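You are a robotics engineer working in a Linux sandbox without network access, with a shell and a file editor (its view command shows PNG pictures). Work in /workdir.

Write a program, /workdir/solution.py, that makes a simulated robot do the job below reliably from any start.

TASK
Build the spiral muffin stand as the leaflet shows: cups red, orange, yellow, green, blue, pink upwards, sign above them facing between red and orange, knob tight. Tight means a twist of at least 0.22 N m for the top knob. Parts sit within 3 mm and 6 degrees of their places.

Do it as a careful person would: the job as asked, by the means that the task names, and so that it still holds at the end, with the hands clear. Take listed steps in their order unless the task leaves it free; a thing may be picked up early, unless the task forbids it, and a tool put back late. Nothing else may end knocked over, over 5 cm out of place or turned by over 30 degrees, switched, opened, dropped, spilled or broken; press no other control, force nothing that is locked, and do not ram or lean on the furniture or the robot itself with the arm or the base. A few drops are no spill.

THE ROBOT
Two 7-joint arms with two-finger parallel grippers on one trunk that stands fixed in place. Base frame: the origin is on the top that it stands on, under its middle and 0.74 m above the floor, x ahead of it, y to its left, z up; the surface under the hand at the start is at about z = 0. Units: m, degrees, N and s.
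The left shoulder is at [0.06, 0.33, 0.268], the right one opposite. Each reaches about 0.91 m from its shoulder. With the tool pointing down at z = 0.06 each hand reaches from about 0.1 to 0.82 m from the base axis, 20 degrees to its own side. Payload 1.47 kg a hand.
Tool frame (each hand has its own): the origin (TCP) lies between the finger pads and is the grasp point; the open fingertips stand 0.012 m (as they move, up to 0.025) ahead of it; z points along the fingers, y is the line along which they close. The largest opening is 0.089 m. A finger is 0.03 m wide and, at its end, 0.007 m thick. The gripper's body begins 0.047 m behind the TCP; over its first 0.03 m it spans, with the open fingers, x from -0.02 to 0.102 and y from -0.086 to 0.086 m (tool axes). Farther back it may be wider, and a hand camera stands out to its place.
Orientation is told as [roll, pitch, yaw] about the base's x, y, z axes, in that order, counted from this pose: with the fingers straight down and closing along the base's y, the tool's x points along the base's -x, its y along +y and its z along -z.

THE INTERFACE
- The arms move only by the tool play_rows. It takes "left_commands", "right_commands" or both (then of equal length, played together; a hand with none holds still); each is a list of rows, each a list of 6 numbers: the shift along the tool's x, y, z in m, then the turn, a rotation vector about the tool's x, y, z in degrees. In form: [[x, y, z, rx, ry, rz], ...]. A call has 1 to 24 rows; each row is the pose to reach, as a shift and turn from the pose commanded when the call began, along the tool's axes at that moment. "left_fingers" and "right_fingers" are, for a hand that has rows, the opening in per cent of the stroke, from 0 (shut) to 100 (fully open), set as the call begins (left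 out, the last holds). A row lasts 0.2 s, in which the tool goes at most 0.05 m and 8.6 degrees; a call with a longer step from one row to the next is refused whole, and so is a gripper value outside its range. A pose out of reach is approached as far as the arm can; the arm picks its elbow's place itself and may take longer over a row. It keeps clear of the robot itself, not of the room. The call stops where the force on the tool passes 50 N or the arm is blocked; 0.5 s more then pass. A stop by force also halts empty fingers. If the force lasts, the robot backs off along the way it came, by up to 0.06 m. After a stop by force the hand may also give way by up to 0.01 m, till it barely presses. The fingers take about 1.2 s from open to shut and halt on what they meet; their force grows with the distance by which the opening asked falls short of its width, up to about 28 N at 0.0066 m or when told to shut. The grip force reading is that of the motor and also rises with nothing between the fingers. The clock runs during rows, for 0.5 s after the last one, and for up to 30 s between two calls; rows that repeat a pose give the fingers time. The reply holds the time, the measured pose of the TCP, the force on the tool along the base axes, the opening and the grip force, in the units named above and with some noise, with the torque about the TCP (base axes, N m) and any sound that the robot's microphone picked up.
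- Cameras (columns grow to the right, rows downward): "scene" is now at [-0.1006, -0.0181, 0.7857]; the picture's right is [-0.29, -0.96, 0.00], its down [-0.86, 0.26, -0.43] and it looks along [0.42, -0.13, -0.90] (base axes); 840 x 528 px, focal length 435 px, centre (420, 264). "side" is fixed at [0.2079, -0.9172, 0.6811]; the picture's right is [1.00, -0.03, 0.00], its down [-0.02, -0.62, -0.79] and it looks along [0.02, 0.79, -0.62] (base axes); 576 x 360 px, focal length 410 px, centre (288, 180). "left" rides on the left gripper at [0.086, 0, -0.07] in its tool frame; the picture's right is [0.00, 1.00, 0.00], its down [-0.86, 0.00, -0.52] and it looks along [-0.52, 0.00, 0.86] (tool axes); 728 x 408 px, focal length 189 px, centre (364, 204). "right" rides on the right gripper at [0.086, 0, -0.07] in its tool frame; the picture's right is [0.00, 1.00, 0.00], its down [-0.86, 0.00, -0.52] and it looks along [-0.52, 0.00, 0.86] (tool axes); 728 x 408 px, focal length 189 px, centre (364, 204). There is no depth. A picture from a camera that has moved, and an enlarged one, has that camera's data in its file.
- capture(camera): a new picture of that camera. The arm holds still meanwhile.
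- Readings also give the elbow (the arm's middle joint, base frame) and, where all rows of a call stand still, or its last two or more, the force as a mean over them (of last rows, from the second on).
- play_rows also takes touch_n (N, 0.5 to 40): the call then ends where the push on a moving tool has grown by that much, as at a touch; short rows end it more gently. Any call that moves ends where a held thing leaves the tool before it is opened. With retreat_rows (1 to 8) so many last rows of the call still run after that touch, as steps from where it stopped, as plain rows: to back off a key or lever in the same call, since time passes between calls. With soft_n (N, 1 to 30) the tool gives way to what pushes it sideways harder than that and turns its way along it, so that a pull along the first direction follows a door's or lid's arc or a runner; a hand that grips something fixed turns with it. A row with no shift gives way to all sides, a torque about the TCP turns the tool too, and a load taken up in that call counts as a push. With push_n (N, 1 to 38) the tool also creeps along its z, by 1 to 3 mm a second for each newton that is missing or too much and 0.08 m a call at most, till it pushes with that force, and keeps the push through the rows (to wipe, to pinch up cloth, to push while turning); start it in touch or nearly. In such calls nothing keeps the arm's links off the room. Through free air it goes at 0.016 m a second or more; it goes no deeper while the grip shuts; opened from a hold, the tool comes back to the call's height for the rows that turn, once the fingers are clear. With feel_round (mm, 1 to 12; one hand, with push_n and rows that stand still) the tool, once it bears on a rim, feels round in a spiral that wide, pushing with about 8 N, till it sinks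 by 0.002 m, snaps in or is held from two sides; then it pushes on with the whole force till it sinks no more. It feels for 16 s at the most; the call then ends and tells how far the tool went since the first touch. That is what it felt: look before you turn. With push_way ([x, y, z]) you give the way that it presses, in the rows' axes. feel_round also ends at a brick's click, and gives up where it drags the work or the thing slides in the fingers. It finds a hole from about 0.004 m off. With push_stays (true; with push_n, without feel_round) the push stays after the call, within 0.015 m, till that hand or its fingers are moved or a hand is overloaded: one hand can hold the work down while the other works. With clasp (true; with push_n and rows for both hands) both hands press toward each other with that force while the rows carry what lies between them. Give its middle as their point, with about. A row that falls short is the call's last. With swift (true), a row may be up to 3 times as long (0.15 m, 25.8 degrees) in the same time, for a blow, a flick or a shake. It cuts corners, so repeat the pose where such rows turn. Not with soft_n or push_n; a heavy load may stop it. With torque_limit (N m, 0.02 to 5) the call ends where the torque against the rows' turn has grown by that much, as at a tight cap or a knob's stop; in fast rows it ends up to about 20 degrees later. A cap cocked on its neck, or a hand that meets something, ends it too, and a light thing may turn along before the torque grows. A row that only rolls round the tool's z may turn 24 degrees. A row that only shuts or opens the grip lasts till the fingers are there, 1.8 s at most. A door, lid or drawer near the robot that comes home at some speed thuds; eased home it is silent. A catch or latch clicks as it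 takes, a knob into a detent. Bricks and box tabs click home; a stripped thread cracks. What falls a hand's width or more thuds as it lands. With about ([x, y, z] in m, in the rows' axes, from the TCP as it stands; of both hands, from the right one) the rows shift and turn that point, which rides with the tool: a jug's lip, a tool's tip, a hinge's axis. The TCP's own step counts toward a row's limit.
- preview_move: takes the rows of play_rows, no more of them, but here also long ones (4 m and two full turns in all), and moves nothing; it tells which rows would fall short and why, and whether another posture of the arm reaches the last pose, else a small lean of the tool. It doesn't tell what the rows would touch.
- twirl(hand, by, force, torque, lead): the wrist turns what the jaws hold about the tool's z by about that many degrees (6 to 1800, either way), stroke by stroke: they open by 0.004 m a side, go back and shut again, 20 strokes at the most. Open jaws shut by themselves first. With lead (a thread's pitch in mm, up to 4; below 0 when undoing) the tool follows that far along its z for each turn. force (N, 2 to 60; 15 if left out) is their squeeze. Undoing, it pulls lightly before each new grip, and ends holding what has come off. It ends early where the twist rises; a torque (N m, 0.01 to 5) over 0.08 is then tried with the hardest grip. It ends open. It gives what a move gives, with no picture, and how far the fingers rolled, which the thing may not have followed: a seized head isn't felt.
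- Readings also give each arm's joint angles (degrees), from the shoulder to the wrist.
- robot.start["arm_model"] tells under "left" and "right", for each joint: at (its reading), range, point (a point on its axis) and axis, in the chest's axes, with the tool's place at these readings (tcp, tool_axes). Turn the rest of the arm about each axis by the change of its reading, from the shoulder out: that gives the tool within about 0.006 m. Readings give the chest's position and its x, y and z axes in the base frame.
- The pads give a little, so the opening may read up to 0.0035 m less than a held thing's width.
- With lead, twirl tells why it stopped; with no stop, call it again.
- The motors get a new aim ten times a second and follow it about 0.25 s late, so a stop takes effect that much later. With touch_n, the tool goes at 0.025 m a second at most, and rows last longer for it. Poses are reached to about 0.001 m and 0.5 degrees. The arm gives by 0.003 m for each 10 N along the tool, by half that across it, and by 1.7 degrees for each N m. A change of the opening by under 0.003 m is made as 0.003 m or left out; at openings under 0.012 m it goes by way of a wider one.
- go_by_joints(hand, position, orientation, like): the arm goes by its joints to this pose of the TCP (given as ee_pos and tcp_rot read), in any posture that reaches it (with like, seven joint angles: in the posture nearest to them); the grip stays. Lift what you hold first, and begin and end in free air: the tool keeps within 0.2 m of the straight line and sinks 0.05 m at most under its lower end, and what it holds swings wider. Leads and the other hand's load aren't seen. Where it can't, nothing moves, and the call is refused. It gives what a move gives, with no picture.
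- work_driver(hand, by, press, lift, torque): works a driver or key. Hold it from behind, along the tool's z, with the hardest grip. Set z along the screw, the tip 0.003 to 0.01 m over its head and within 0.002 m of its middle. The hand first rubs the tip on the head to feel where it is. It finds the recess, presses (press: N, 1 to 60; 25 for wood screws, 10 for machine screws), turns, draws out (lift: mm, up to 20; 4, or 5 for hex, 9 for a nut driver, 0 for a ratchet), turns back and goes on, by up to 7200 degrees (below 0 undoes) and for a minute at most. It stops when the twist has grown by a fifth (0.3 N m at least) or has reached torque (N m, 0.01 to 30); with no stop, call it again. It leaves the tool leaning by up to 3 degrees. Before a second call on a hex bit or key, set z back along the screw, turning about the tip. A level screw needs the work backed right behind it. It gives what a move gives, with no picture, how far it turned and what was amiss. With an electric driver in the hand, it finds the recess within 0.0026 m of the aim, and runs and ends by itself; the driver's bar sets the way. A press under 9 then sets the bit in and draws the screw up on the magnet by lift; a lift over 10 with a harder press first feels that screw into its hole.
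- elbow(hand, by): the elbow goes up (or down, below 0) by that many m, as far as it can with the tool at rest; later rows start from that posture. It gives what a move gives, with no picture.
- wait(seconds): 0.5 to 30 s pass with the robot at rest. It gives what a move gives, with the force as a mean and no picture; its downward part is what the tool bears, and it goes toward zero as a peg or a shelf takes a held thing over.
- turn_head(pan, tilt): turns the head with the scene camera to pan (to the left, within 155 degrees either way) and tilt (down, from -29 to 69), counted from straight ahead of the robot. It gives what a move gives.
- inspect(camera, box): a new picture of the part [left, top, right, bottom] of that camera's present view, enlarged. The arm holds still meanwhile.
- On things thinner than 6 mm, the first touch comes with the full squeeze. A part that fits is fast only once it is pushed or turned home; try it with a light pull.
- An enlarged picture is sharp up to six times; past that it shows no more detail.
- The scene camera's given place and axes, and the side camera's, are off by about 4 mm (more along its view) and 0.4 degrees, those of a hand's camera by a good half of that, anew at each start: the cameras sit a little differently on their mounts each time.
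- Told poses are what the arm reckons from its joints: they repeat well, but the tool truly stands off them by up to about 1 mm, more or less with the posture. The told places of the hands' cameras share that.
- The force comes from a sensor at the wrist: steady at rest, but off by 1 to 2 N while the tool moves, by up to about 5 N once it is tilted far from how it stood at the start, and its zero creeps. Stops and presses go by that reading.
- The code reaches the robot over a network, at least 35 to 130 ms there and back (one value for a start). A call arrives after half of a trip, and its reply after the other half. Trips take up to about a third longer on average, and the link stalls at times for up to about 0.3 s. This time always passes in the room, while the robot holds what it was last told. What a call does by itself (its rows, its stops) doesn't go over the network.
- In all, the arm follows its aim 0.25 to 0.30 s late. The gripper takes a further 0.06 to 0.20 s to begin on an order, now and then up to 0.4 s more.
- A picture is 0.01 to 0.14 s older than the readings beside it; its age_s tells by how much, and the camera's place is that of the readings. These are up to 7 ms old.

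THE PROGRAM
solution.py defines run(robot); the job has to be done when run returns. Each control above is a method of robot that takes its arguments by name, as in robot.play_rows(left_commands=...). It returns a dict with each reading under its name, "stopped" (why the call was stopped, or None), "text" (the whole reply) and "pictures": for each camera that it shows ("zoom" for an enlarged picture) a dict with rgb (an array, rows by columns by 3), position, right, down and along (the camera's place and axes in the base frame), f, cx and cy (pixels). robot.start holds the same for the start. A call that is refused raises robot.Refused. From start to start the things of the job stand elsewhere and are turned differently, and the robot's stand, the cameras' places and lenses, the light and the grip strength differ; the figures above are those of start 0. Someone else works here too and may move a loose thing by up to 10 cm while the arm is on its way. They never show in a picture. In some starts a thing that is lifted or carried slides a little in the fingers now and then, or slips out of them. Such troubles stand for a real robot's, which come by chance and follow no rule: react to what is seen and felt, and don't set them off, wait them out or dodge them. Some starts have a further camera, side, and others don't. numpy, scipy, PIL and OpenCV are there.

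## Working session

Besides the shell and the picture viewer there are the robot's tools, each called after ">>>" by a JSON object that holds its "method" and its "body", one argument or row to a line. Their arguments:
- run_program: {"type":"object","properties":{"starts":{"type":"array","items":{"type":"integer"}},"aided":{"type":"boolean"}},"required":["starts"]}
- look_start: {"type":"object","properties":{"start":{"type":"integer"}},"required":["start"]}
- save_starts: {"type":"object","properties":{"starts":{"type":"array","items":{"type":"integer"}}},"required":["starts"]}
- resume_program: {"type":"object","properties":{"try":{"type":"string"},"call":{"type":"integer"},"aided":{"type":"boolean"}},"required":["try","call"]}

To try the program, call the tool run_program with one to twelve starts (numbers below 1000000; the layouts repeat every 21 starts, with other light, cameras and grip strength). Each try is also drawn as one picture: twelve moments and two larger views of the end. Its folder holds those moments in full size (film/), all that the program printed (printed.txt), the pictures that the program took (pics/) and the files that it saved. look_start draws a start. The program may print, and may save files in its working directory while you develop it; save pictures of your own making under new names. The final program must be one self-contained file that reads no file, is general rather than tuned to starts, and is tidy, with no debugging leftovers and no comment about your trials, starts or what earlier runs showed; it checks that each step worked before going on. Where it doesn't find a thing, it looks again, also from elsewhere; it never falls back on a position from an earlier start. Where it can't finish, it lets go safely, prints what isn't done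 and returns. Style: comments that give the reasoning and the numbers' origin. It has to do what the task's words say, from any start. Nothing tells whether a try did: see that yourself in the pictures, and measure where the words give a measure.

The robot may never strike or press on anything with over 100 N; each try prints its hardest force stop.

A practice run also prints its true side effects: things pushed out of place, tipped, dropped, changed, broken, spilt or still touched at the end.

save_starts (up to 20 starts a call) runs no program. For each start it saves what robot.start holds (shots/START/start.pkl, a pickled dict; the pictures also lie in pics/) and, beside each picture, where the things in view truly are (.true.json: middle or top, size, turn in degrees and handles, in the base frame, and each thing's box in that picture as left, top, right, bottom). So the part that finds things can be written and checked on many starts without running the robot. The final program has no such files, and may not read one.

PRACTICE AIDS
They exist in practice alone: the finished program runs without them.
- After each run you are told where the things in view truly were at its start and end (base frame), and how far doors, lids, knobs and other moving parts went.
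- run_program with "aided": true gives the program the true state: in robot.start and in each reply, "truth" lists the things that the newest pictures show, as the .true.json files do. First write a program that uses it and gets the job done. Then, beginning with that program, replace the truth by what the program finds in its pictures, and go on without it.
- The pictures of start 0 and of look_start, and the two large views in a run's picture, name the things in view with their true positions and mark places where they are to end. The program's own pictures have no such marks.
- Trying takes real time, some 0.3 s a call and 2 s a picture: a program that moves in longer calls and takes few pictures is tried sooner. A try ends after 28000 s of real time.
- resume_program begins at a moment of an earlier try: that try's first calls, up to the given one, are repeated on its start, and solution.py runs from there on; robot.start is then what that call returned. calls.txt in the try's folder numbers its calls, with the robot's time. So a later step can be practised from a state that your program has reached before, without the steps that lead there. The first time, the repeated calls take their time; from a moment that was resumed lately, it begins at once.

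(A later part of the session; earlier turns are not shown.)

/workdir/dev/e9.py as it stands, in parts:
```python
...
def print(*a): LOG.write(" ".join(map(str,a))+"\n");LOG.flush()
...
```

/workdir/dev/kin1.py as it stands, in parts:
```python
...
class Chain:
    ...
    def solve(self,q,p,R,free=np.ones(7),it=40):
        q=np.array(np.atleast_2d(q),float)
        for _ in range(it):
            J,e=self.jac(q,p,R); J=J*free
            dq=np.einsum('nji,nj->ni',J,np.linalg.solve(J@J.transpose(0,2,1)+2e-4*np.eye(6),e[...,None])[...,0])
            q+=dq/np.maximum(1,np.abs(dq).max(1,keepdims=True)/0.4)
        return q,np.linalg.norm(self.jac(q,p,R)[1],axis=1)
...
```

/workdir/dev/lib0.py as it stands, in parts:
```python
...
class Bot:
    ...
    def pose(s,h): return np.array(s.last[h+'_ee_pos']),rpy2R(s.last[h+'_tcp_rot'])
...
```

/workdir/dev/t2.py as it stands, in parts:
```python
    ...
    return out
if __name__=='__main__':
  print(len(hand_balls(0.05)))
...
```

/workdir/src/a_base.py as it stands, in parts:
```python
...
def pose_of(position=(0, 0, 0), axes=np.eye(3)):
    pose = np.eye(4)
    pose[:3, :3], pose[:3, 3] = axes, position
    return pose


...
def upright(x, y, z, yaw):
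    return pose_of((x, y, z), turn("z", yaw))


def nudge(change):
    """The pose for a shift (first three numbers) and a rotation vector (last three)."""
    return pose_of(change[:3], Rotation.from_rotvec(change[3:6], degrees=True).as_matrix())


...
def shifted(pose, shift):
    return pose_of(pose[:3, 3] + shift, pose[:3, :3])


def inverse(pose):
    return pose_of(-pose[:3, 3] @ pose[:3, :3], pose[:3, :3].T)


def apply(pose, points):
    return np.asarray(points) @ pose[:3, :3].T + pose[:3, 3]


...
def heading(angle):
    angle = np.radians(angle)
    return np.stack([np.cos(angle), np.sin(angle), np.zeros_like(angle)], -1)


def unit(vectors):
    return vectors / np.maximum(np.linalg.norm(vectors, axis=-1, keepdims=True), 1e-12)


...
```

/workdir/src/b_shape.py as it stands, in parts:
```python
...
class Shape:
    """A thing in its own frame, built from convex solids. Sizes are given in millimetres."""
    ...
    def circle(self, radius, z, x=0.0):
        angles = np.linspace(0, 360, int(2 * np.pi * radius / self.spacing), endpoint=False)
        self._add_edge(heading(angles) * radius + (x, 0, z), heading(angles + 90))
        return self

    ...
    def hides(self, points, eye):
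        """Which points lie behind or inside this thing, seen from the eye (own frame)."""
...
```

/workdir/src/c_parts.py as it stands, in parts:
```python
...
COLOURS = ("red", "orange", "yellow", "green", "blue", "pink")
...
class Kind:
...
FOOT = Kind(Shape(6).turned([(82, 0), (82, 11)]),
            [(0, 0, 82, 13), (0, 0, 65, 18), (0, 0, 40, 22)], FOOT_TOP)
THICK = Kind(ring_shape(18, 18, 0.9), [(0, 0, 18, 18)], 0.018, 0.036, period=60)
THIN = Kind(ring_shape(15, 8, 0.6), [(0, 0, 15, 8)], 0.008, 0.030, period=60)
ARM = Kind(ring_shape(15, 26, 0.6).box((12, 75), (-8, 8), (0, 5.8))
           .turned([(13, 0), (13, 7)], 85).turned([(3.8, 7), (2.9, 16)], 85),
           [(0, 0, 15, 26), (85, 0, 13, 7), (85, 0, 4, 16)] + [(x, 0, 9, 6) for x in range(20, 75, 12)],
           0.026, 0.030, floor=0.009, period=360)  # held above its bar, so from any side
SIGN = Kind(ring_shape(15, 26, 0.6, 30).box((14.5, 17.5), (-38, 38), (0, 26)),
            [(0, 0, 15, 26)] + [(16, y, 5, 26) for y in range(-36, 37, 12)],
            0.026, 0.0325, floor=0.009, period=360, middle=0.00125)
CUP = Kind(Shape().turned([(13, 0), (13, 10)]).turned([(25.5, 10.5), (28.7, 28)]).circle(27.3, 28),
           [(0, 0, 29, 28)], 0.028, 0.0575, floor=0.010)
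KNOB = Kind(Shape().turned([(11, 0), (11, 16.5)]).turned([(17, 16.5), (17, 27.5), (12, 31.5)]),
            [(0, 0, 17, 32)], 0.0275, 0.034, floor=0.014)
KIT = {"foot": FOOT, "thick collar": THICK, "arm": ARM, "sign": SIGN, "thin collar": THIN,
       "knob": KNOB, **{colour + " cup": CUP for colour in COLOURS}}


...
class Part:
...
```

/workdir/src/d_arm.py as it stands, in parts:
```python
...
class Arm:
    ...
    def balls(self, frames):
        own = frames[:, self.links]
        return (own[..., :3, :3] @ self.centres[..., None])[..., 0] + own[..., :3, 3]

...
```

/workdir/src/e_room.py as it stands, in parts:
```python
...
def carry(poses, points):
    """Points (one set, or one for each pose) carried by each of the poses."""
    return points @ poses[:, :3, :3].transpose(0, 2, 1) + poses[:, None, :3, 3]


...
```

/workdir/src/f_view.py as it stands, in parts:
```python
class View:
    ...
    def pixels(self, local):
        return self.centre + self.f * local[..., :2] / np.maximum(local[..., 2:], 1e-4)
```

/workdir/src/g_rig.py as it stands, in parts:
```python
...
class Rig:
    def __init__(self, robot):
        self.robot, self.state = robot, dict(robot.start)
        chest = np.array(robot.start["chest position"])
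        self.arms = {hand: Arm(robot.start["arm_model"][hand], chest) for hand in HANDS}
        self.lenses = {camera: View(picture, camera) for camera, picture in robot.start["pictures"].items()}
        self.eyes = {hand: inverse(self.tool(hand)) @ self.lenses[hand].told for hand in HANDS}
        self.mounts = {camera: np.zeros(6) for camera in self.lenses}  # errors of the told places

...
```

View /tmp/a.png

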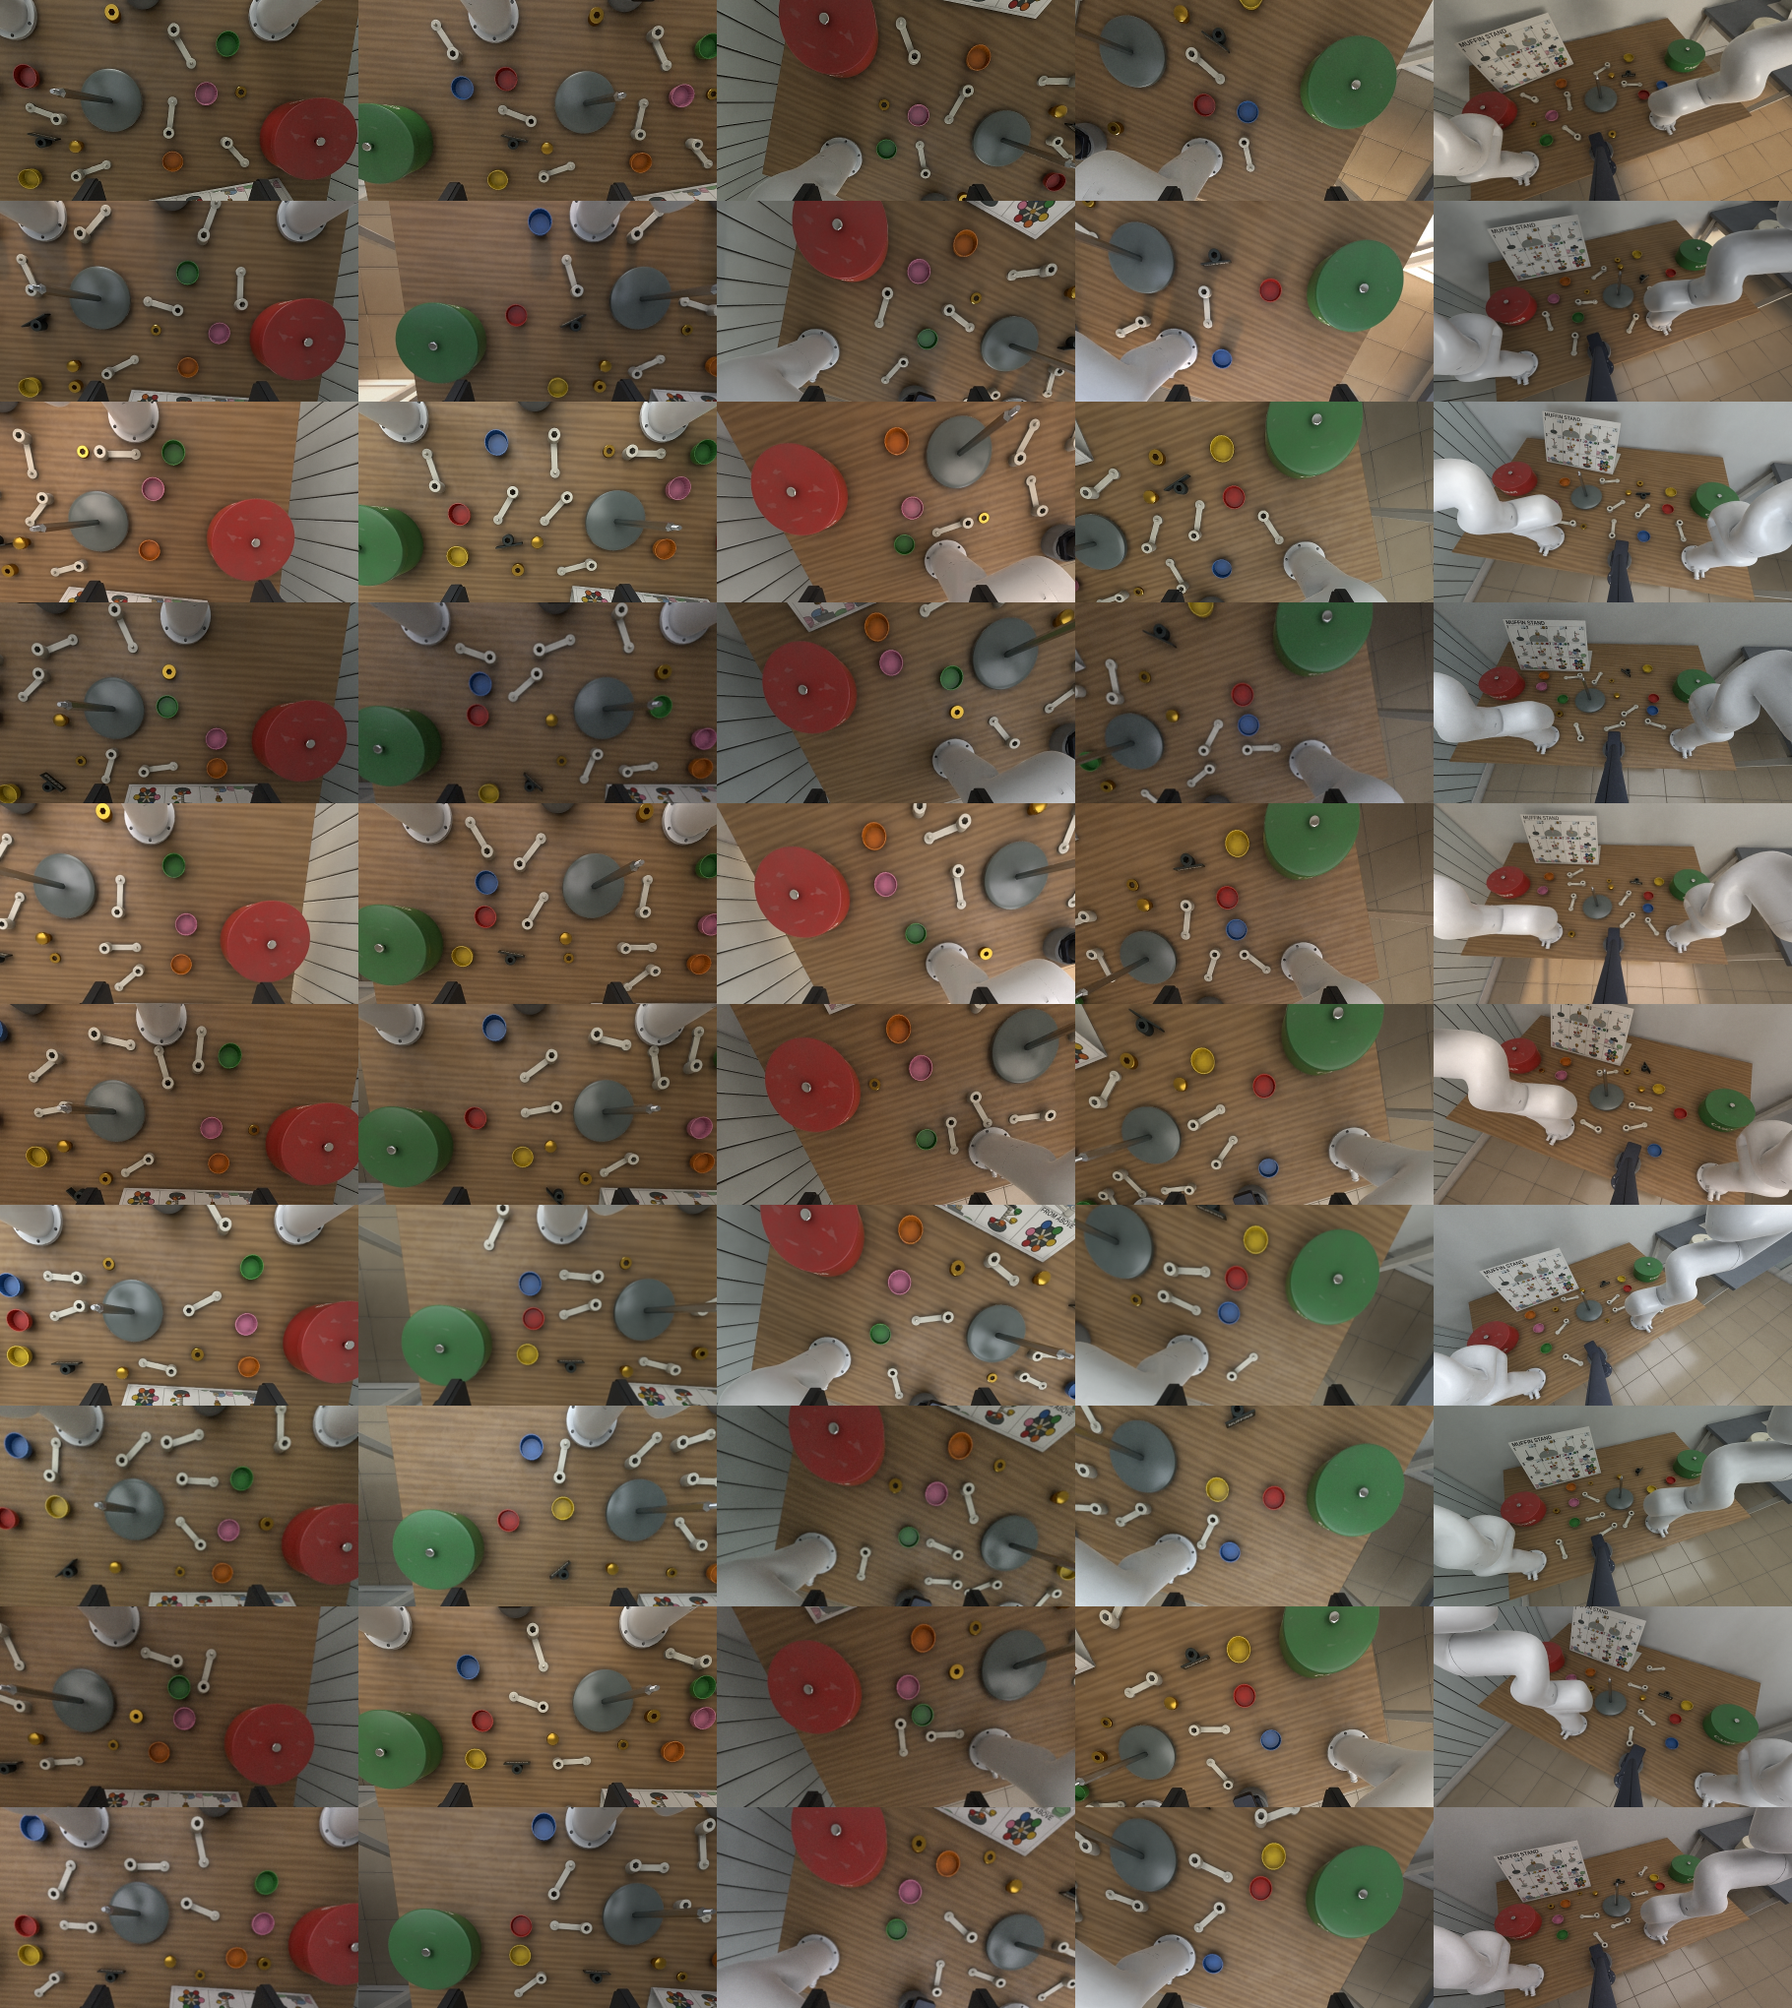

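```bash
cd /workdir; cat > dev/data.py <<'E'
import pickle,glob,sys,time
sys.path.insert(0,'/workdir/dev')
def truth_parts(L):
    out=[]
    for t in L:
        n=t['name'].replace('muffin ','').replace('stand ','').replace('name ','').replace('top ','');c=np.array(t['centre']);y=t['yaw']
        if n=='arm': c=c-0.0415*heading(y)
        if n=='sign': y-=90;c=c-0.00125*heading(y)
        p=Part(n,KIT[n],upright(c[0],c[1],t['foot_top_z'][0],y))
        if not any(o.name==n and np.linalg.norm(o.pose[:3,3]-p.pose[:3,3])<.01 for o in out): out.append(p)
    return out
def surveys():
    for d in sorted(glob.glob('/workdir/runs/01[23]_*')):
        D=pickle.load(open(d+'/shots.pkl','rb'));D['name']=d.split('/')[-1];yield D
E
cat > dev/t4.py <<'E'
for f in 'a_base b_shape c_parts d_arm e_room f_view'.split(): exec(open(f'/workdir/src/{f}.py').read())
exec(open('/workdir/dev/data.py').read())
mix = np.float32([[1 / 3, 1 / 3, 1 / 3], [1, -1, 0], [0.5, 0.5, -1]])
R={};W=[];WP=[]
for D in surveys():
    P=truth_parts(D['truth'])
    for s in D['shots']:
        if not s['tag'].endswith('z'):continue
        v=View(s['pic'],s['cam']);F=cv2.transform(cv2.GaussianBlur(np.log(v.rgb.astype('f4')+10),(0,0),1.2),mix)
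        def at(p):
            uv=v.pixels(apply(inverse(v.pose),p)).round().astype(int);ok=((uv>=0)&(uv<v.size)).all(1);return F[uv[ok,1],uv[ok,0]]
        foot=[p for p in P if p.name=='foot'][0].pose
        g=np.array([(x,y,0) for x in np.arange(.13,.45,.01) for y in np.arange(-.35,.35,.01)+foot[1,3]]);
        g=g[np.min([np.linalg.norm(g-p.pose[:3,3],axis=1)-(.1 if p.name in('foot','arm') else .04) for p in P],0)>0]
        w=at(g);m=np.median(w,0);W.append(m)
        if s['cam']!='scene':WP.append(w-m)
        for p in P:
            r,z={'foot':(.05,.018),'arm':(.011,.026),'sign':(.011,.026),'thick collar':(.013,.018),'thin collar':(.011,.008),'knob':(.01,.03)}.get(p.name,(.015,.02))
            c=at(apply(p.pose,heading(np.arange(0,360,20.))*r+(0,0,z)))
            if len(c)==18 and s['cam']!='scene':R.setdefault(p.name,[]).append(np.median(c,0)-m)
np.set_printoptions(precision=2,suppress=True)
print('wood',np.percentile(W,[0,50,100],axis=0).T)
WP=np.concatenate(WP);print('wood spread',np.percentile(WP,[3,10,50,90,97],axis=0).T)
im=np.full((900,1100,3),255,np.uint8);XY=lambda c:(int(450+c[1]*380),int(400-c[2]*330))
for c in WP[::6]: cv2.circle(im,XY(c),1,(90,130,170),-1)
cols={'red':(0,0,255),'ora':(0,140,255),'yel':(0,220,220),'gre':(0,160,0),'blu':(255,0,0),'pin':(200,100,255),'foo':(128,128,128),'arm':(200,200,0),'sig':(0,0,0),'thi':(0,100,130),'kno':(255,0,255)}
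for n,c in R.items():
    print('%-13s'%n,len(c),*np.percentile(c,[10,50,90],axis=0).T)
    for x in c: cv2.circle(im,XY(x),3,cols[n[:3]],-1)
cv2.imwrite('/tmp/a.png',im)
E
python dev/t4.py
```

```text
wood [[4.23 4.49 4.77]
 [0.14 0.21 0.28]
 [0.33 0.4  0.51]]
wood spread [[-0.24 -0.15  0.    0.14  0.22]
 [-0.04 -0.02  0.    0.02  0.04]
 [-0.1  -0.06  0.    0.04  0.06]]
foot          55 [-0.1   0.    0.11] [-0.28 -0.26 -0.25] [-0.42 -0.39 -0.36]
thick collar  39 [-0.35 -0.16  0.4 ] [0.   0.03 0.06] [0.56 0.64 0.73]
arm           251 [0.29 0.55 0.7 ] [-0.19 -0.18 -0.15] [-0.32 -0.29 -0.23]
orange cup    35 [-0.43 -0.3  -0.2 ] [0.34 0.36 0.38] [0.53 0.66 0.79]
green cup     34 [-0.51 -0.29 -0.11] [-0.82 -0.62 -0.54] [-0.21 -0.15 -0.04]
pink cup      34 [0.02 0.09 0.18] [0.25 0.29 0.31] [-0.34 -0.32 -0.31]
sign          36 [-0.65 -0.53 -0.43] [-0.28 -0.27 -0.21] [-0.41 -0.38 -0.3 ]
thin collar   43 [-0.35 -0.24 -0.  ] [0.02 0.04 0.06] [0.4  0.59 0.67]
red cup       34 [-0.31 -0.21 -0.09] [0.47 0.6  0.66] [-0.04  0.04  0.09]
yellow cup    33 [-0.13 -0.    0.14] [-0.04 -0.03 -0.01] [0.53 0.74 0.84]
blue cup      33 [-0.12  0.01  0.14] [-0.51 -0.45 -0.4 ] [-0.92 -0.86 -0.78]
knob          3 [-0.23 -0.16 -0.16] [0.04 0.04 0.05] [0.65 0.69 0.71]
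```

View /tmp/a.png

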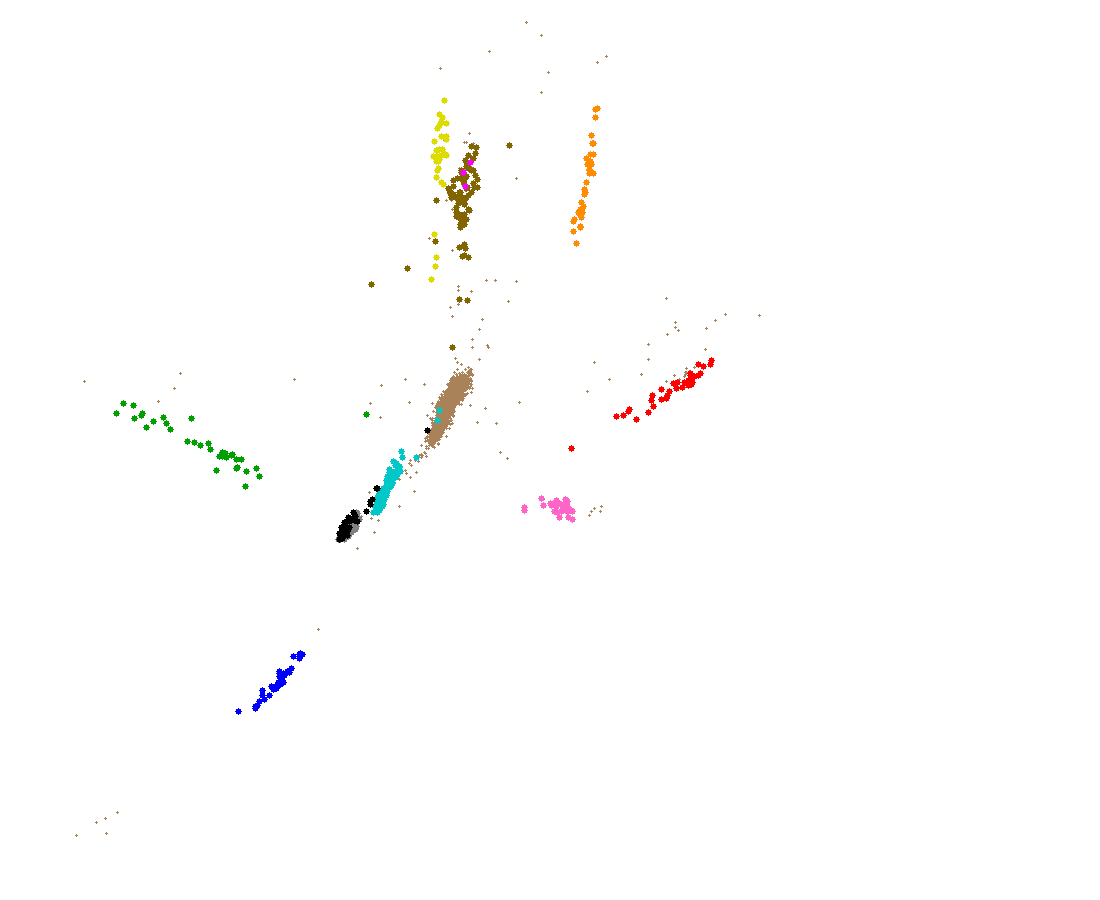

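```bash
cd /workdir; cat > src/f_view.py <<'E'


# ---------------------------------------------------------------------------------------------
# Pictures. Colours count as logarithms (lightness, red over green, yellow over blue) and against
# the table's wood, so that neither a camera's brightness nor its cast matters.
# ---------------------------------------------------------------------------------------------
MIX = np.float32([[1 / 3, 1 / 3, 1 / 3], [1, -1, 0], [0.5, 0.5, -1]])
TINTS = {  # medians of each material; brass and the yellow cup differ only in shape
    "wood": (0, 0, 0), "cream": (0.55, -0.18, -0.29), "grey": (0, -0.26, -0.39), "black": (-0.65, -0.27, -0.38),
    "yellow": (-0.1, 0.01, 0.55), "orange": (-0.3, 0.36, 0.62), "red": (-0.2, 0.58, 0.04),
    "pink": (0.1, 0.28, -0.32), "green": (-0.3, -0.62, -0.15), "blue": (0, -0.45, -0.85)}
TINT_WEIGHTS = np.float32([0.35, 1.6, 1.0])  # shade changes lightness most, and red over green least


def sample(image, pixels):
    """The image at a two-dimensional array of pixel positions."""
    return cv2.remap(image, pixels.astype(np.float32), None, cv2.INTER_LINEAR, borderMode=cv2.BORDER_REPLICATE)


class View:
    def __init__(self, picture, camera, mount=np.zeros(6)):
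        self.camera, self.rgb = camera, picture["rgb"]
        self.size = np.array(self.rgb.shape[1::-1])
        self.f, self.centre = picture["f"], np.array([picture["cx"], picture["cy"]]) - 0.5
        axes = np.c_[picture["right"], picture["down"], picture["along"]]
        self.told = pose_of(picture["position"], Rotation.from_matrix(axes).as_matrix())
        self.pose = self.told @ nudge(mount)
        self.blockers, self.balls = [], np.empty((0, 6))  # shapes with their poses; the robot's links
        self.fields = {}

    @functools.cached_property
    def colours(self):
        return cv2.transform(cv2.GaussianBlur(np.log(self.rgb.astype(np.float32) + 10), (0, 0), 1.2), MIX)

    def pixels(self, local):
        return self.centre + self.f * local[..., :2] / np.maximum(local[..., 2:], 1e-4)

    def project(self, points):
        return self.pixels(apply(inverse(self.pose), points))

    def scale(self, point):
        """Pixels to a metre at that point."""
        return self.f / max(apply(inverse(self.pose), point)[2], 0.02)

    def sees(self, points):
        pixels, eye = self.project(points), self.pose[:3, 3]
        seen = ((pixels > 3) & (pixels < self.size - 4)).all(1)
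        for shape, pose in self.blockers:
            seen[seen] = ~shape.hides(apply(inverse(pose), points[seen]), apply(inverse(pose), eye))
        if len(self.balls):
            sight, centres = points[seen] - eye, self.balls[:, :3] - eye
            along, length = unit(sight) @ centres.T, np.linalg.norm(sight, axis=1, keepdims=True)
            crossed = (centres ** 2).sum(1) - along ** 2 < self.balls[:, 5] ** 2
            seen[seen] = ~(crossed & (along > 0) & (along < length)).any(1)
        return seen

    def edges(self, shape, pose):
        """The shape's edge points in view (own frame), their pixels, and the edges' normals there."""
        points, tangents = shape.edges(apply(inverse(pose), self.pose[:3, 3]))
        seen = self.sees(apply(pose, points))
        points, tangents = points[seen], tangents[seen]
        pixels = self.project(apply(pose, points))
        along = unit(self.project(apply(pose, points + 1e-4 * tangents)) - pixels)
        return points, pixels, along[:, ::-1] * (-1, 1)

    def match(self, pixels, normals, reach):
        """Along each normal, within reach: the offset to the likeliest edge, and its steepness."""
        steps = np.arange(-reach - 2, reach + 3.0)
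        across, aside = pixels[:, None] + steps[:, None] * normals[:, None], (normals[:, ::-1] * (2, -2))[:, None]
        profile = sum(sample(self.colours, across + side * aside) for side in (-1, 0, 1)) / 3
        slope = np.linalg.norm(profile[:, 2:] - profile[:, :-2], axis=2) / 2
        before, here, after, steps = slope[:, :-2], slope[:, 1:-1], slope[:, 2:], steps[2:-2]
        worth = np.sqrt(here * (here >= before) * (here > after)) * np.exp(-0.7 * (steps / reach) ** 2)
        best = np.arange(len(worth)), worth.argmax(1)
        top = 0.5 * (before - after)[best] / np.minimum((before - 2 * here + after)[best], -1e-9)
        return steps[best[1]] + top.clip(-0.5, 0.5), here[best] * (worth[best] > 0)

    def field(self, shrink):
        """The picture's edges at a smaller size: for each pixel the cosine and sine of twice their
        direction, fading for slopes under 0.04 a pixel, which the wood's grain stays below."""
        if shrink not in self.fields:
            small = cv2.GaussianBlur(self.colours, (0, 0), 0.8 * shrink - 0.7)[::shrink, ::shrink]
            down, right = np.gradient(small, axis=(0, 1))
            twice = np.dstack([(right ** 2 - down ** 2).sum(2), 2 * (right * down).sum(2)])
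            self.fields[shrink] = twice / ((right ** 2 + down ** 2).sum(2, keepdims=True) + 0.04 ** 2)
        return self.fields[shrink]

    def wood(self):
        """The colour of the table's middle, from what is brownish there."""
        grid = np.mgrid[0.1:0.5:0.01, -0.6:0.6:0.01, 0:1].reshape(3, -1).T
        colours = sample(self.colours, self.project(grid[self.sees(grid)])[None])[0]
        return np.median(colours[(np.abs(colours[:, 1:] - (0.21, 0.42)) < (0.14, 0.25)).all(1)], 0)

    def tints(self, wood):
        """Each pixel's material. The wood's sheen and shade are followed across the picture."""
        known = np.float32(list(TINTS.values()))
        colours = self.colours - np.float32(wood)
        for _ in range(2):
            bare = np.exp(-(((colours * TINT_WEIGHTS)[::8, ::8] / 0.14) ** 2).sum(2, keepdims=True))
            drift = cv2.GaussianBlur(np.dstack([colours[::8, ::8] * bare, bare]), (0, 0), 5)
            colours = colours - cv2.resize(drift[..., :3] / (drift[..., 3:] + 0.03), tuple(self.size))
        nearest = (colours @ (known * TINT_WEIGHTS ** 2).T - ((known * TINT_WEIGHTS) ** 2).sum(1) / 2).argmax(2)
        return {name: np.float32(nearest == i) for i, name in enumerate(TINTS)}
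E
cat > dev/t5.py <<'E'
for f in 'a_base b_shape c_parts d_arm e_room f_view'.split(): exec(open(f'/workdir/src/{f}.py').read())
exec(open('/workdir/dev/data.py').read())
PAL=np.array([(60,90,130),(200,255,255),(128,128,128),(0,0,0),(0,230,230),(0,140,255),(0,0,255),(200,100,255),(0,180,0),(255,0,0)],np.uint8)
rows=[]
for D in list(surveys())[::2]:
    row=[];wood={}
    for s in D['shots']:
        v=View(s['pic'],s['cam'])
        if s['cam'] not in wood: wood[s['cam']]=v.wood()
        if s['tag'] in('firstz','sidez','parked') and len(row)<4 or s['tag']=='parked':
            t=v.tints(wood[s['cam']]);row.append(cv2.resize(PAL[np.argmax(list(t.values()),0)],(364,204),interpolation=cv2.INTER_AREA))
    rows.append(np.hstack(row))
cv2.imwrite('/tmp/a.png',np.vstack(rows))
E
python dev/t5.py
```

```text
(no output)
```

View /tmp/a.png

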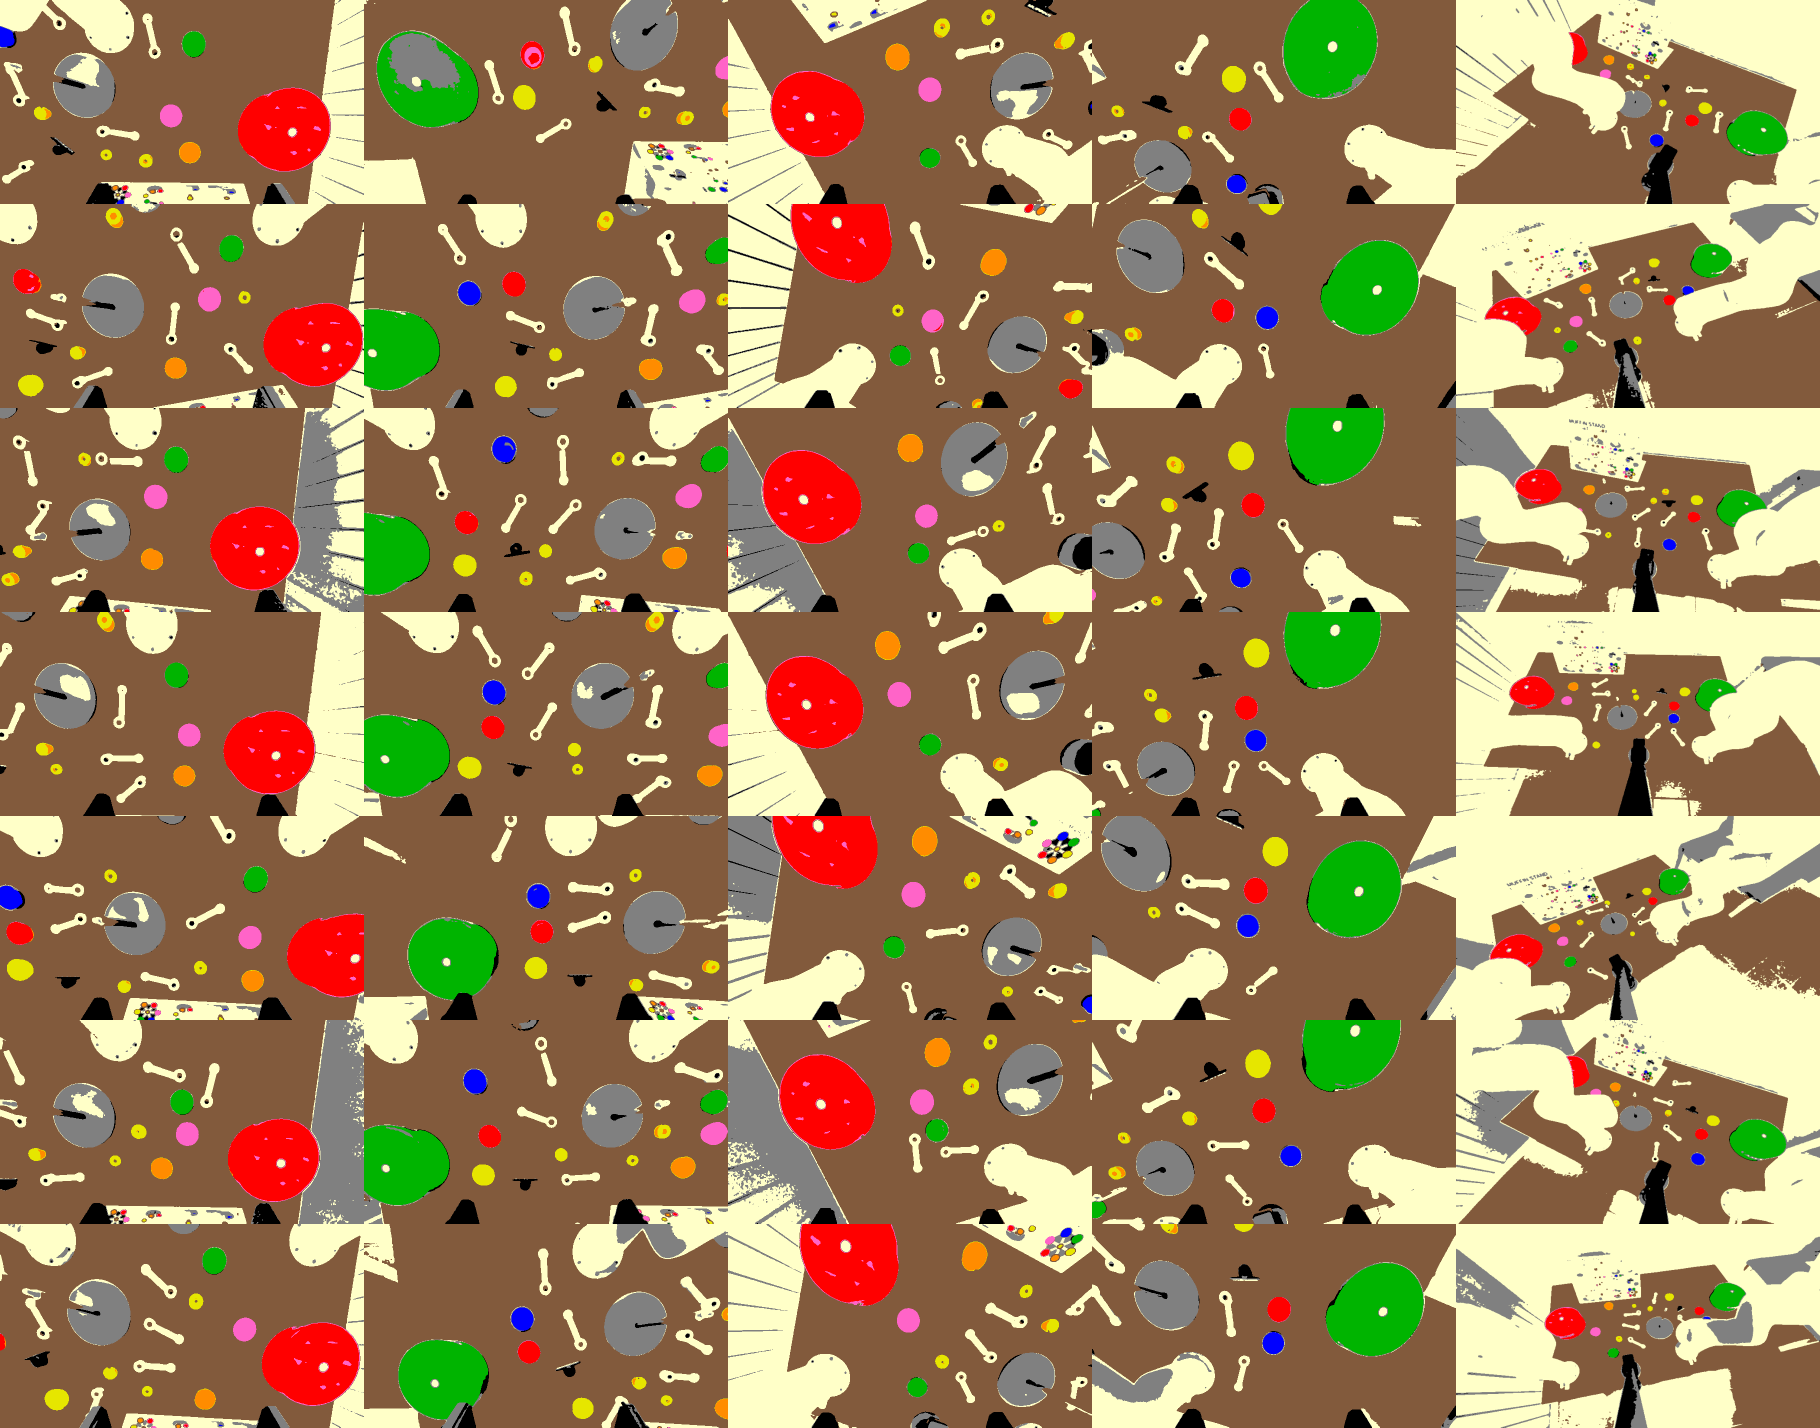

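```bash
cd /workdir; python - <<'E'
s=open('src/f_view.py').read()
a=s.index("TINTS = {");b=s.index("TINT_WEIGHTS")
s=s[:a]+'''TINTS = [  # medians of each material, some also under glare; brass counts as yellow
    ("wood", 0, 0, 0), ("cream", 0.55, -0.18, -0.29), ("grey", 0, -0.26, -0.39), ("black", -0.65, -0.27, -0.38),
    ("yellow", -0.1, 0.01, 0.55), ("yellow", -0.6, 0.17, 0.6), ("orange", -0.3, 0.36, 0.62),
    ("red", -0.2, 0.58, 0.04), ("red", 0, 0.36, -0.08), ("pink", 0.1, 0.28, -0.32),
    ("green", -0.3, -0.62, -0.15), ("green", 0, -0.47, -0.22), ("blue", 0, -0.45, -0.85)]
'''+s[b:]
s=s.replace("known = np.float32(list(TINTS.values()))","known = np.float32([tint[1:] for tint in TINTS])")
s=s.replace("return {name: np.float32(nearest == i) for i, name in enumerate(TINTS)}","return np.array([tint[0] for tint in TINTS])[nearest]")
open('src/f_view.py','w').write(s)
s=open('src/c_parts.py').read()
s=s.replace('''KIT = {"foot": FOOT, "thick collar": THICK, "arm": ARM, "sign": SIGN, "thin collar": THIN,
       "knob": KNOB, **{colour + " cup": CUP for colour in COLOURS}}
''','''TIN = Kind(Shape(6).turned([(105, 0), (105, 100)]), [(0, 0, 107, 102), (0, 0, 14, 125)], 0.1)
KIT = {"foot": FOOT, "thick collar": THICK, "arm": ARM, "sign": SIGN, "thin collar": THIN, "knob": KNOB,
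       **{colour + " cup": CUP for colour in COLOURS}, "red tin": TIN, "green tin": TIN}
''')
open('src/c_parts.py','w').write(s)
E
cat > src/f_yfind.py <<'E'


def search(view, shape, pose, reach, step, turns=(0.0,)):
    """The place within reach of pose, and the turn, at which the shape's edges lie best on the
    picture's, with a score that runs up to 1."""
    shrink = int(max(1, round(view.scale(pose[:3, 3]) * step / 1.5)))
    field = view.field(shrink)
    steps = np.linspace(-reach, reach, 2 * int(reach / step) + 1)
    shifts = np.array([(x, y, 0) for x in steps for y in steps])
    best = 0.0, pose
    for angle in turns:
        turned = pose @ upright(0, 0, 0, angle)
        points, _, normals = view.edges(shape, turned)
        if len(points) >= 20:
            keep = np.linspace(0, len(points) - 1, min(len(points), 200)).astype(int)
            (cos, sin), pixels = normals[keep].T, view.project(apply(turned, points[keep]) + shifts[:, None])
            scores = (sample(field, pixels / shrink) * np.c_[cos ** 2 - sin ** 2, 2 * cos * sin]).sum(2).mean(1)
            best = max(best, (scores.max(), shifted(turned, shifts[scores.argmax()])), key=lambda pair: pair[0])
    return best


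def refine(views, shape, pose, play, reach=0.002, mount_play=np.zeros(6)):
    """Fits a shape to the edges in the views. play tells how far its shift and turn may be off
    (0 keeps one as it is), mount_play the same for the camera's mount. Gives the pose, the share
    of its edges that the pictures bear out, and the change of the mount."""
    play, change, support = np.r_[play, mount_play], np.zeros(12), 0.0
    free = np.flatnonzero(play)

    def relative(view, change):
        return inverse(view.pose @ nudge(change[6:])) @ pose @ nudge(change[:6])

    for narrowing in (1, 1, 0.6, 0.35, 0.2, 0.1, 0.1):
        normal, pull, borne_out = np.eye(len(free)), -change[free] / play[free], [np.zeros(1)]
        for view in views:
            points, pixels, normals = view.edges(shape, view.pose @ relative(view, change))
            if not len(points):
                continue
            window = max(3, int(narrowing * reach * view.scale(apply(pose, points.mean(0)))))
            offsets, slopes = view.match(pixels, normals, window)
            moved = [view.pixels(apply(relative(view, change + 0.01 * play * (np.arange(12) == i)), points)) for i in free]
            rates = 100 * ((np.array(moved) - pixels) * normals).sum(2).T
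            # Faint and far-off edges count little. Neighbours along an edge err together, so
            # each counts as good to 3 pixels only.
            weights = slopes ** 2 / (slopes ** 2 + 0.03 ** 2) / (1 + (offsets / (0.35 * window)) ** 2) / 3 ** 2
            normal += rates.T @ (weights[:, None] * rates)
            pull += rates.T @ (weights * offsets)
            borne_out.append((slopes > 0.015) & (np.abs(offsets) < max(1.2, 0.6 * window)))
        change[free] += play[free] * np.linalg.solve(normal, pull)
        support = np.concatenate(borne_out).mean()
    return pose @ nudge(change[:6]), support, change[6:]


def on_table(kind, shift, angle):
    """The play of a thing that stands flat."""
    return np.array([shift, shift, 0, 0, 0, angle if kind.period else 0])


def paints_of(name):
    return {"foot": ("grey", "cream", "black"), "arm": ("cream",), "sign": ("black",)}.get(
        name, (name.split()[0],) if name.split()[0] in COLOURS else ("yellow",))


def spot(view, wood, names):
    """Everything in the view that might be one of the named things, standing on the table, as
    (score, part). Patches of its colour propose places, and its edges have to bear them out."""
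    tints, found = view.tints(wood), []
    bare, cell = np.float32(tints == "wood"), 0.003
    grid = np.moveaxis(np.mgrid[-0.1:0.8:cell, -0.95:0.95:cell, 0:1], 0, -1)[:, :, 0]
    for name in names:
        kind = KIT[name]
        paint, radius = np.float32(np.isin(tints, paints_of(name))), kind.bulk[0][2] / 1000
        pixels = view.project(grid + (0, 0, 0.6 * kind.height))
        inside = ((pixels > 0) & (pixels < view.size)).all(2)
        patch = cv2.GaussianBlur(sample(paint, pixels) * inside, (0, 0), 0.6 * radius / cell)
        around = cv2.GaussianBlur(sample(bare, pixels), (0, 0), (radius + 0.015) / cell)
        seeds = grid[(patch == ndimage.maximum_filter(patch, int(radius / cell))) & (patch > 0.3) & (around > 0.25)]
        ring = heading(np.arange(0, 360, 45.0))
        tops = np.concatenate([ring * 0.7 * r + (x, y, h) for x, y, r, h in kind.bulk]) / 1000
        turns = np.arange(0, kind.period or 1, 6.0)
        for seed in seeds[view.sees(seeds + (0, 0, kind.height))]:
            shares = sample(paint, view.project(carry(np.array([upright(*seed, yaw) for yaw in turns]), tops))).mean(1)
            if shares.max() < 0.35:
                continue
            likely = turns[shares > shares.max() - 0.25] if kind.period > 60 else turns[::3]
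            score, pose = search(view, kind.shape, upright(*seed, 0), 0.008 + 0.3 * radius, 0.0015, likely)
            if score > 0.2:
                pose, support, _ = refine([view], kind.shape, pose, on_table(kind, 0.005, 10), 0.004)
                share = sample(paint, view.project(apply(pose, tops))[None]).mean()
                in_view = len(view.edges(kind.shape, pose)[0]) / len(kind.shape.edges(apply(inverse(pose), view.pose[:3, 3]))[0])
                found.append((support * min(1, share / 0.7) * min(1, in_view / 0.8), Part(name, kind, pose), score, support, share))
    return found
E
cat > dev/t6.py <<'E'
for f in 'a_base b_shape c_parts d_arm e_room f_view f_yfind'.split(): exec(open(f'/workdir/src/{f}.py').read())
exec(open('/workdir/dev/data.py').read())
def draw(view,shape,pose,im=None,col=(0,255,0),k=1):
    im=cv2.resize(view.rgb[...,::-1],None,fx=k,fy=k,interpolation=cv2.INTER_CUBIC) if im is None else im
    for u in (view.edges(shape,pose)[1]+.5)*k-.5: cv2.circle(im,(int(round(u[0]*4)),int(round(u[1]*4))),3,col,-1,cv2.LINE_AA,2)
    return im
if __name__=='__main__':
  ims=[]
  for D in list(surveys())[:3]:
    wood={}
    for s in D['shots']:
        v=View(s['pic'],s['cam'])
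        if s['cam'] not in wood: wood[s['cam']]=v.wood()
        if s['tag'] in('firstz','sidez'):
            t=time.time();F=spot(v,wood[s['cam']],['red tin','green tin','foot','knob']);im=v.rgb[...,::-1].copy()
            for f in F:
                if f[0]>.25: print(s['tag'],f[1].name,f[1].pose[:2,3].round(3),np.round([f[0],*f[2:]],2));draw(v,f[1].kind.shape,f[1].pose,im)
            ims.append(im)
  cv2.imwrite('/tmp/a.png',np.vstack([np.hstack(ims[i:i+2]) for i in range(0,6,2)]))
E
python dev/t6.py | head -40
```

```text
firstz red tin [0.322 0.786] [0.49 0.39 0.49 0.99]
firstz foot [0.058 0.317] [0.48 0.4  0.48 0.9 ]
firstz foot [0.114 0.978] [0.29 0.27 0.34 1.  ]
firstz foot [0.208 0.263] [0.95 0.78 0.95 1.  ]
firstz foot [0.428 0.983] [0.32 0.23 0.32 1.  ]
firstz foot [0.542 0.57 ] [0.45 0.2  0.57 0.96]
firstz knob [0.279 0.149] [0.81 0.71 0.81 0.96]
firstz knob [0.392 0.316] [0.5  0.73 0.5  0.91]
firstz knob [0.407 0.421] [0.7  0.81 0.7  1.  ]
firstz green tin [ 0.331 -0.278] [0.5  0.34 0.5  1.  ]
firstz foot [0.204 0.259] [0.86 0.78 0.86 1.  ]
firstz knob [0.276 0.14 ] [0.71 0.72 0.71 1.  ]
firstz knob [ 0.36  -0.043] [0.55 0.39 0.55 1.  ]
firstz knob [0.393 0.285] [0.48 0.64 0.48 0.99]
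firstz knob [0.409 0.404] [0.67 0.76 0.67 1.  ]
sidez red tin [0.32  0.776] [0.52 0.4  0.52 1.  ]
sidez foot [0.198 0.966] [0.26 0.23 0.26 1.  ]
sidez foot [0.207 0.252] [0.87 0.79 0.87 1.  ]
sidez foot [0.438 0.967] [0.31 0.32 0.34 1.  ]
sidez knob [0.277 0.138] [0.81 0.68 0.81 1.  ]
sidez knob [0.39  0.307] [0.41 0.64 0.41 0.82]
sidez knob [0.406 0.413] [0.7  0.77 0.7  1.  ]
sidez green tin [ 0.336 -0.278] [0.61 0.53 0.61 0.88]
sidez foot [-0.015  0.022] [0.4  0.23 0.52 0.88]
sidez foot [0.21  0.258] [0.91 0.84 0.91 1.  ]
sidez knob [0.281 0.14 ] [0.82 0.7  0.82 1.  ]
sidez knob [ 0.35  -0.038] [0.54 0.37 0.54 1.  ]
sidez knob [0.394 0.276] [0.48 0.58 0.48 1.  ]
firstz red tin [0.374 0.524] [0.44 0.38 0.44 0.99]
firstz foot [0.143 0.011] [0.83 0.72 0.88 1.  ]
firstz foot [0.607 0.327] [0.57 0.33 0.63 0.8 ]
firstz knob [0.286 0.103] [0.7  0.83 0.7  1.  ]
firstz knob [ 0.359 -0.106] [0.8  0.78 0.8  1.  ]
firstz knob [ 0.457 -0.161] [0.54 0.66 0.54 0.92]
firstz knob [ 0.527 -0.222] [0.6  0.39 0.6  1.  ]
firstz green tin [ 0.383 -0.532] [0.43 0.37 0.43 1.  ]
firstz foot [0.143 0.017] [0.85 0.77 0.85 1.  ]
firstz knob [0.286 0.099] [0.73 0.75 0.73 1.  ]
firstz knob [ 0.361 -0.103] [0.7  0.75 0.7  1.  ]
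firstz knob [ 0.461 -0.176] [0.49 0.73 0.58 0.6 ]
```

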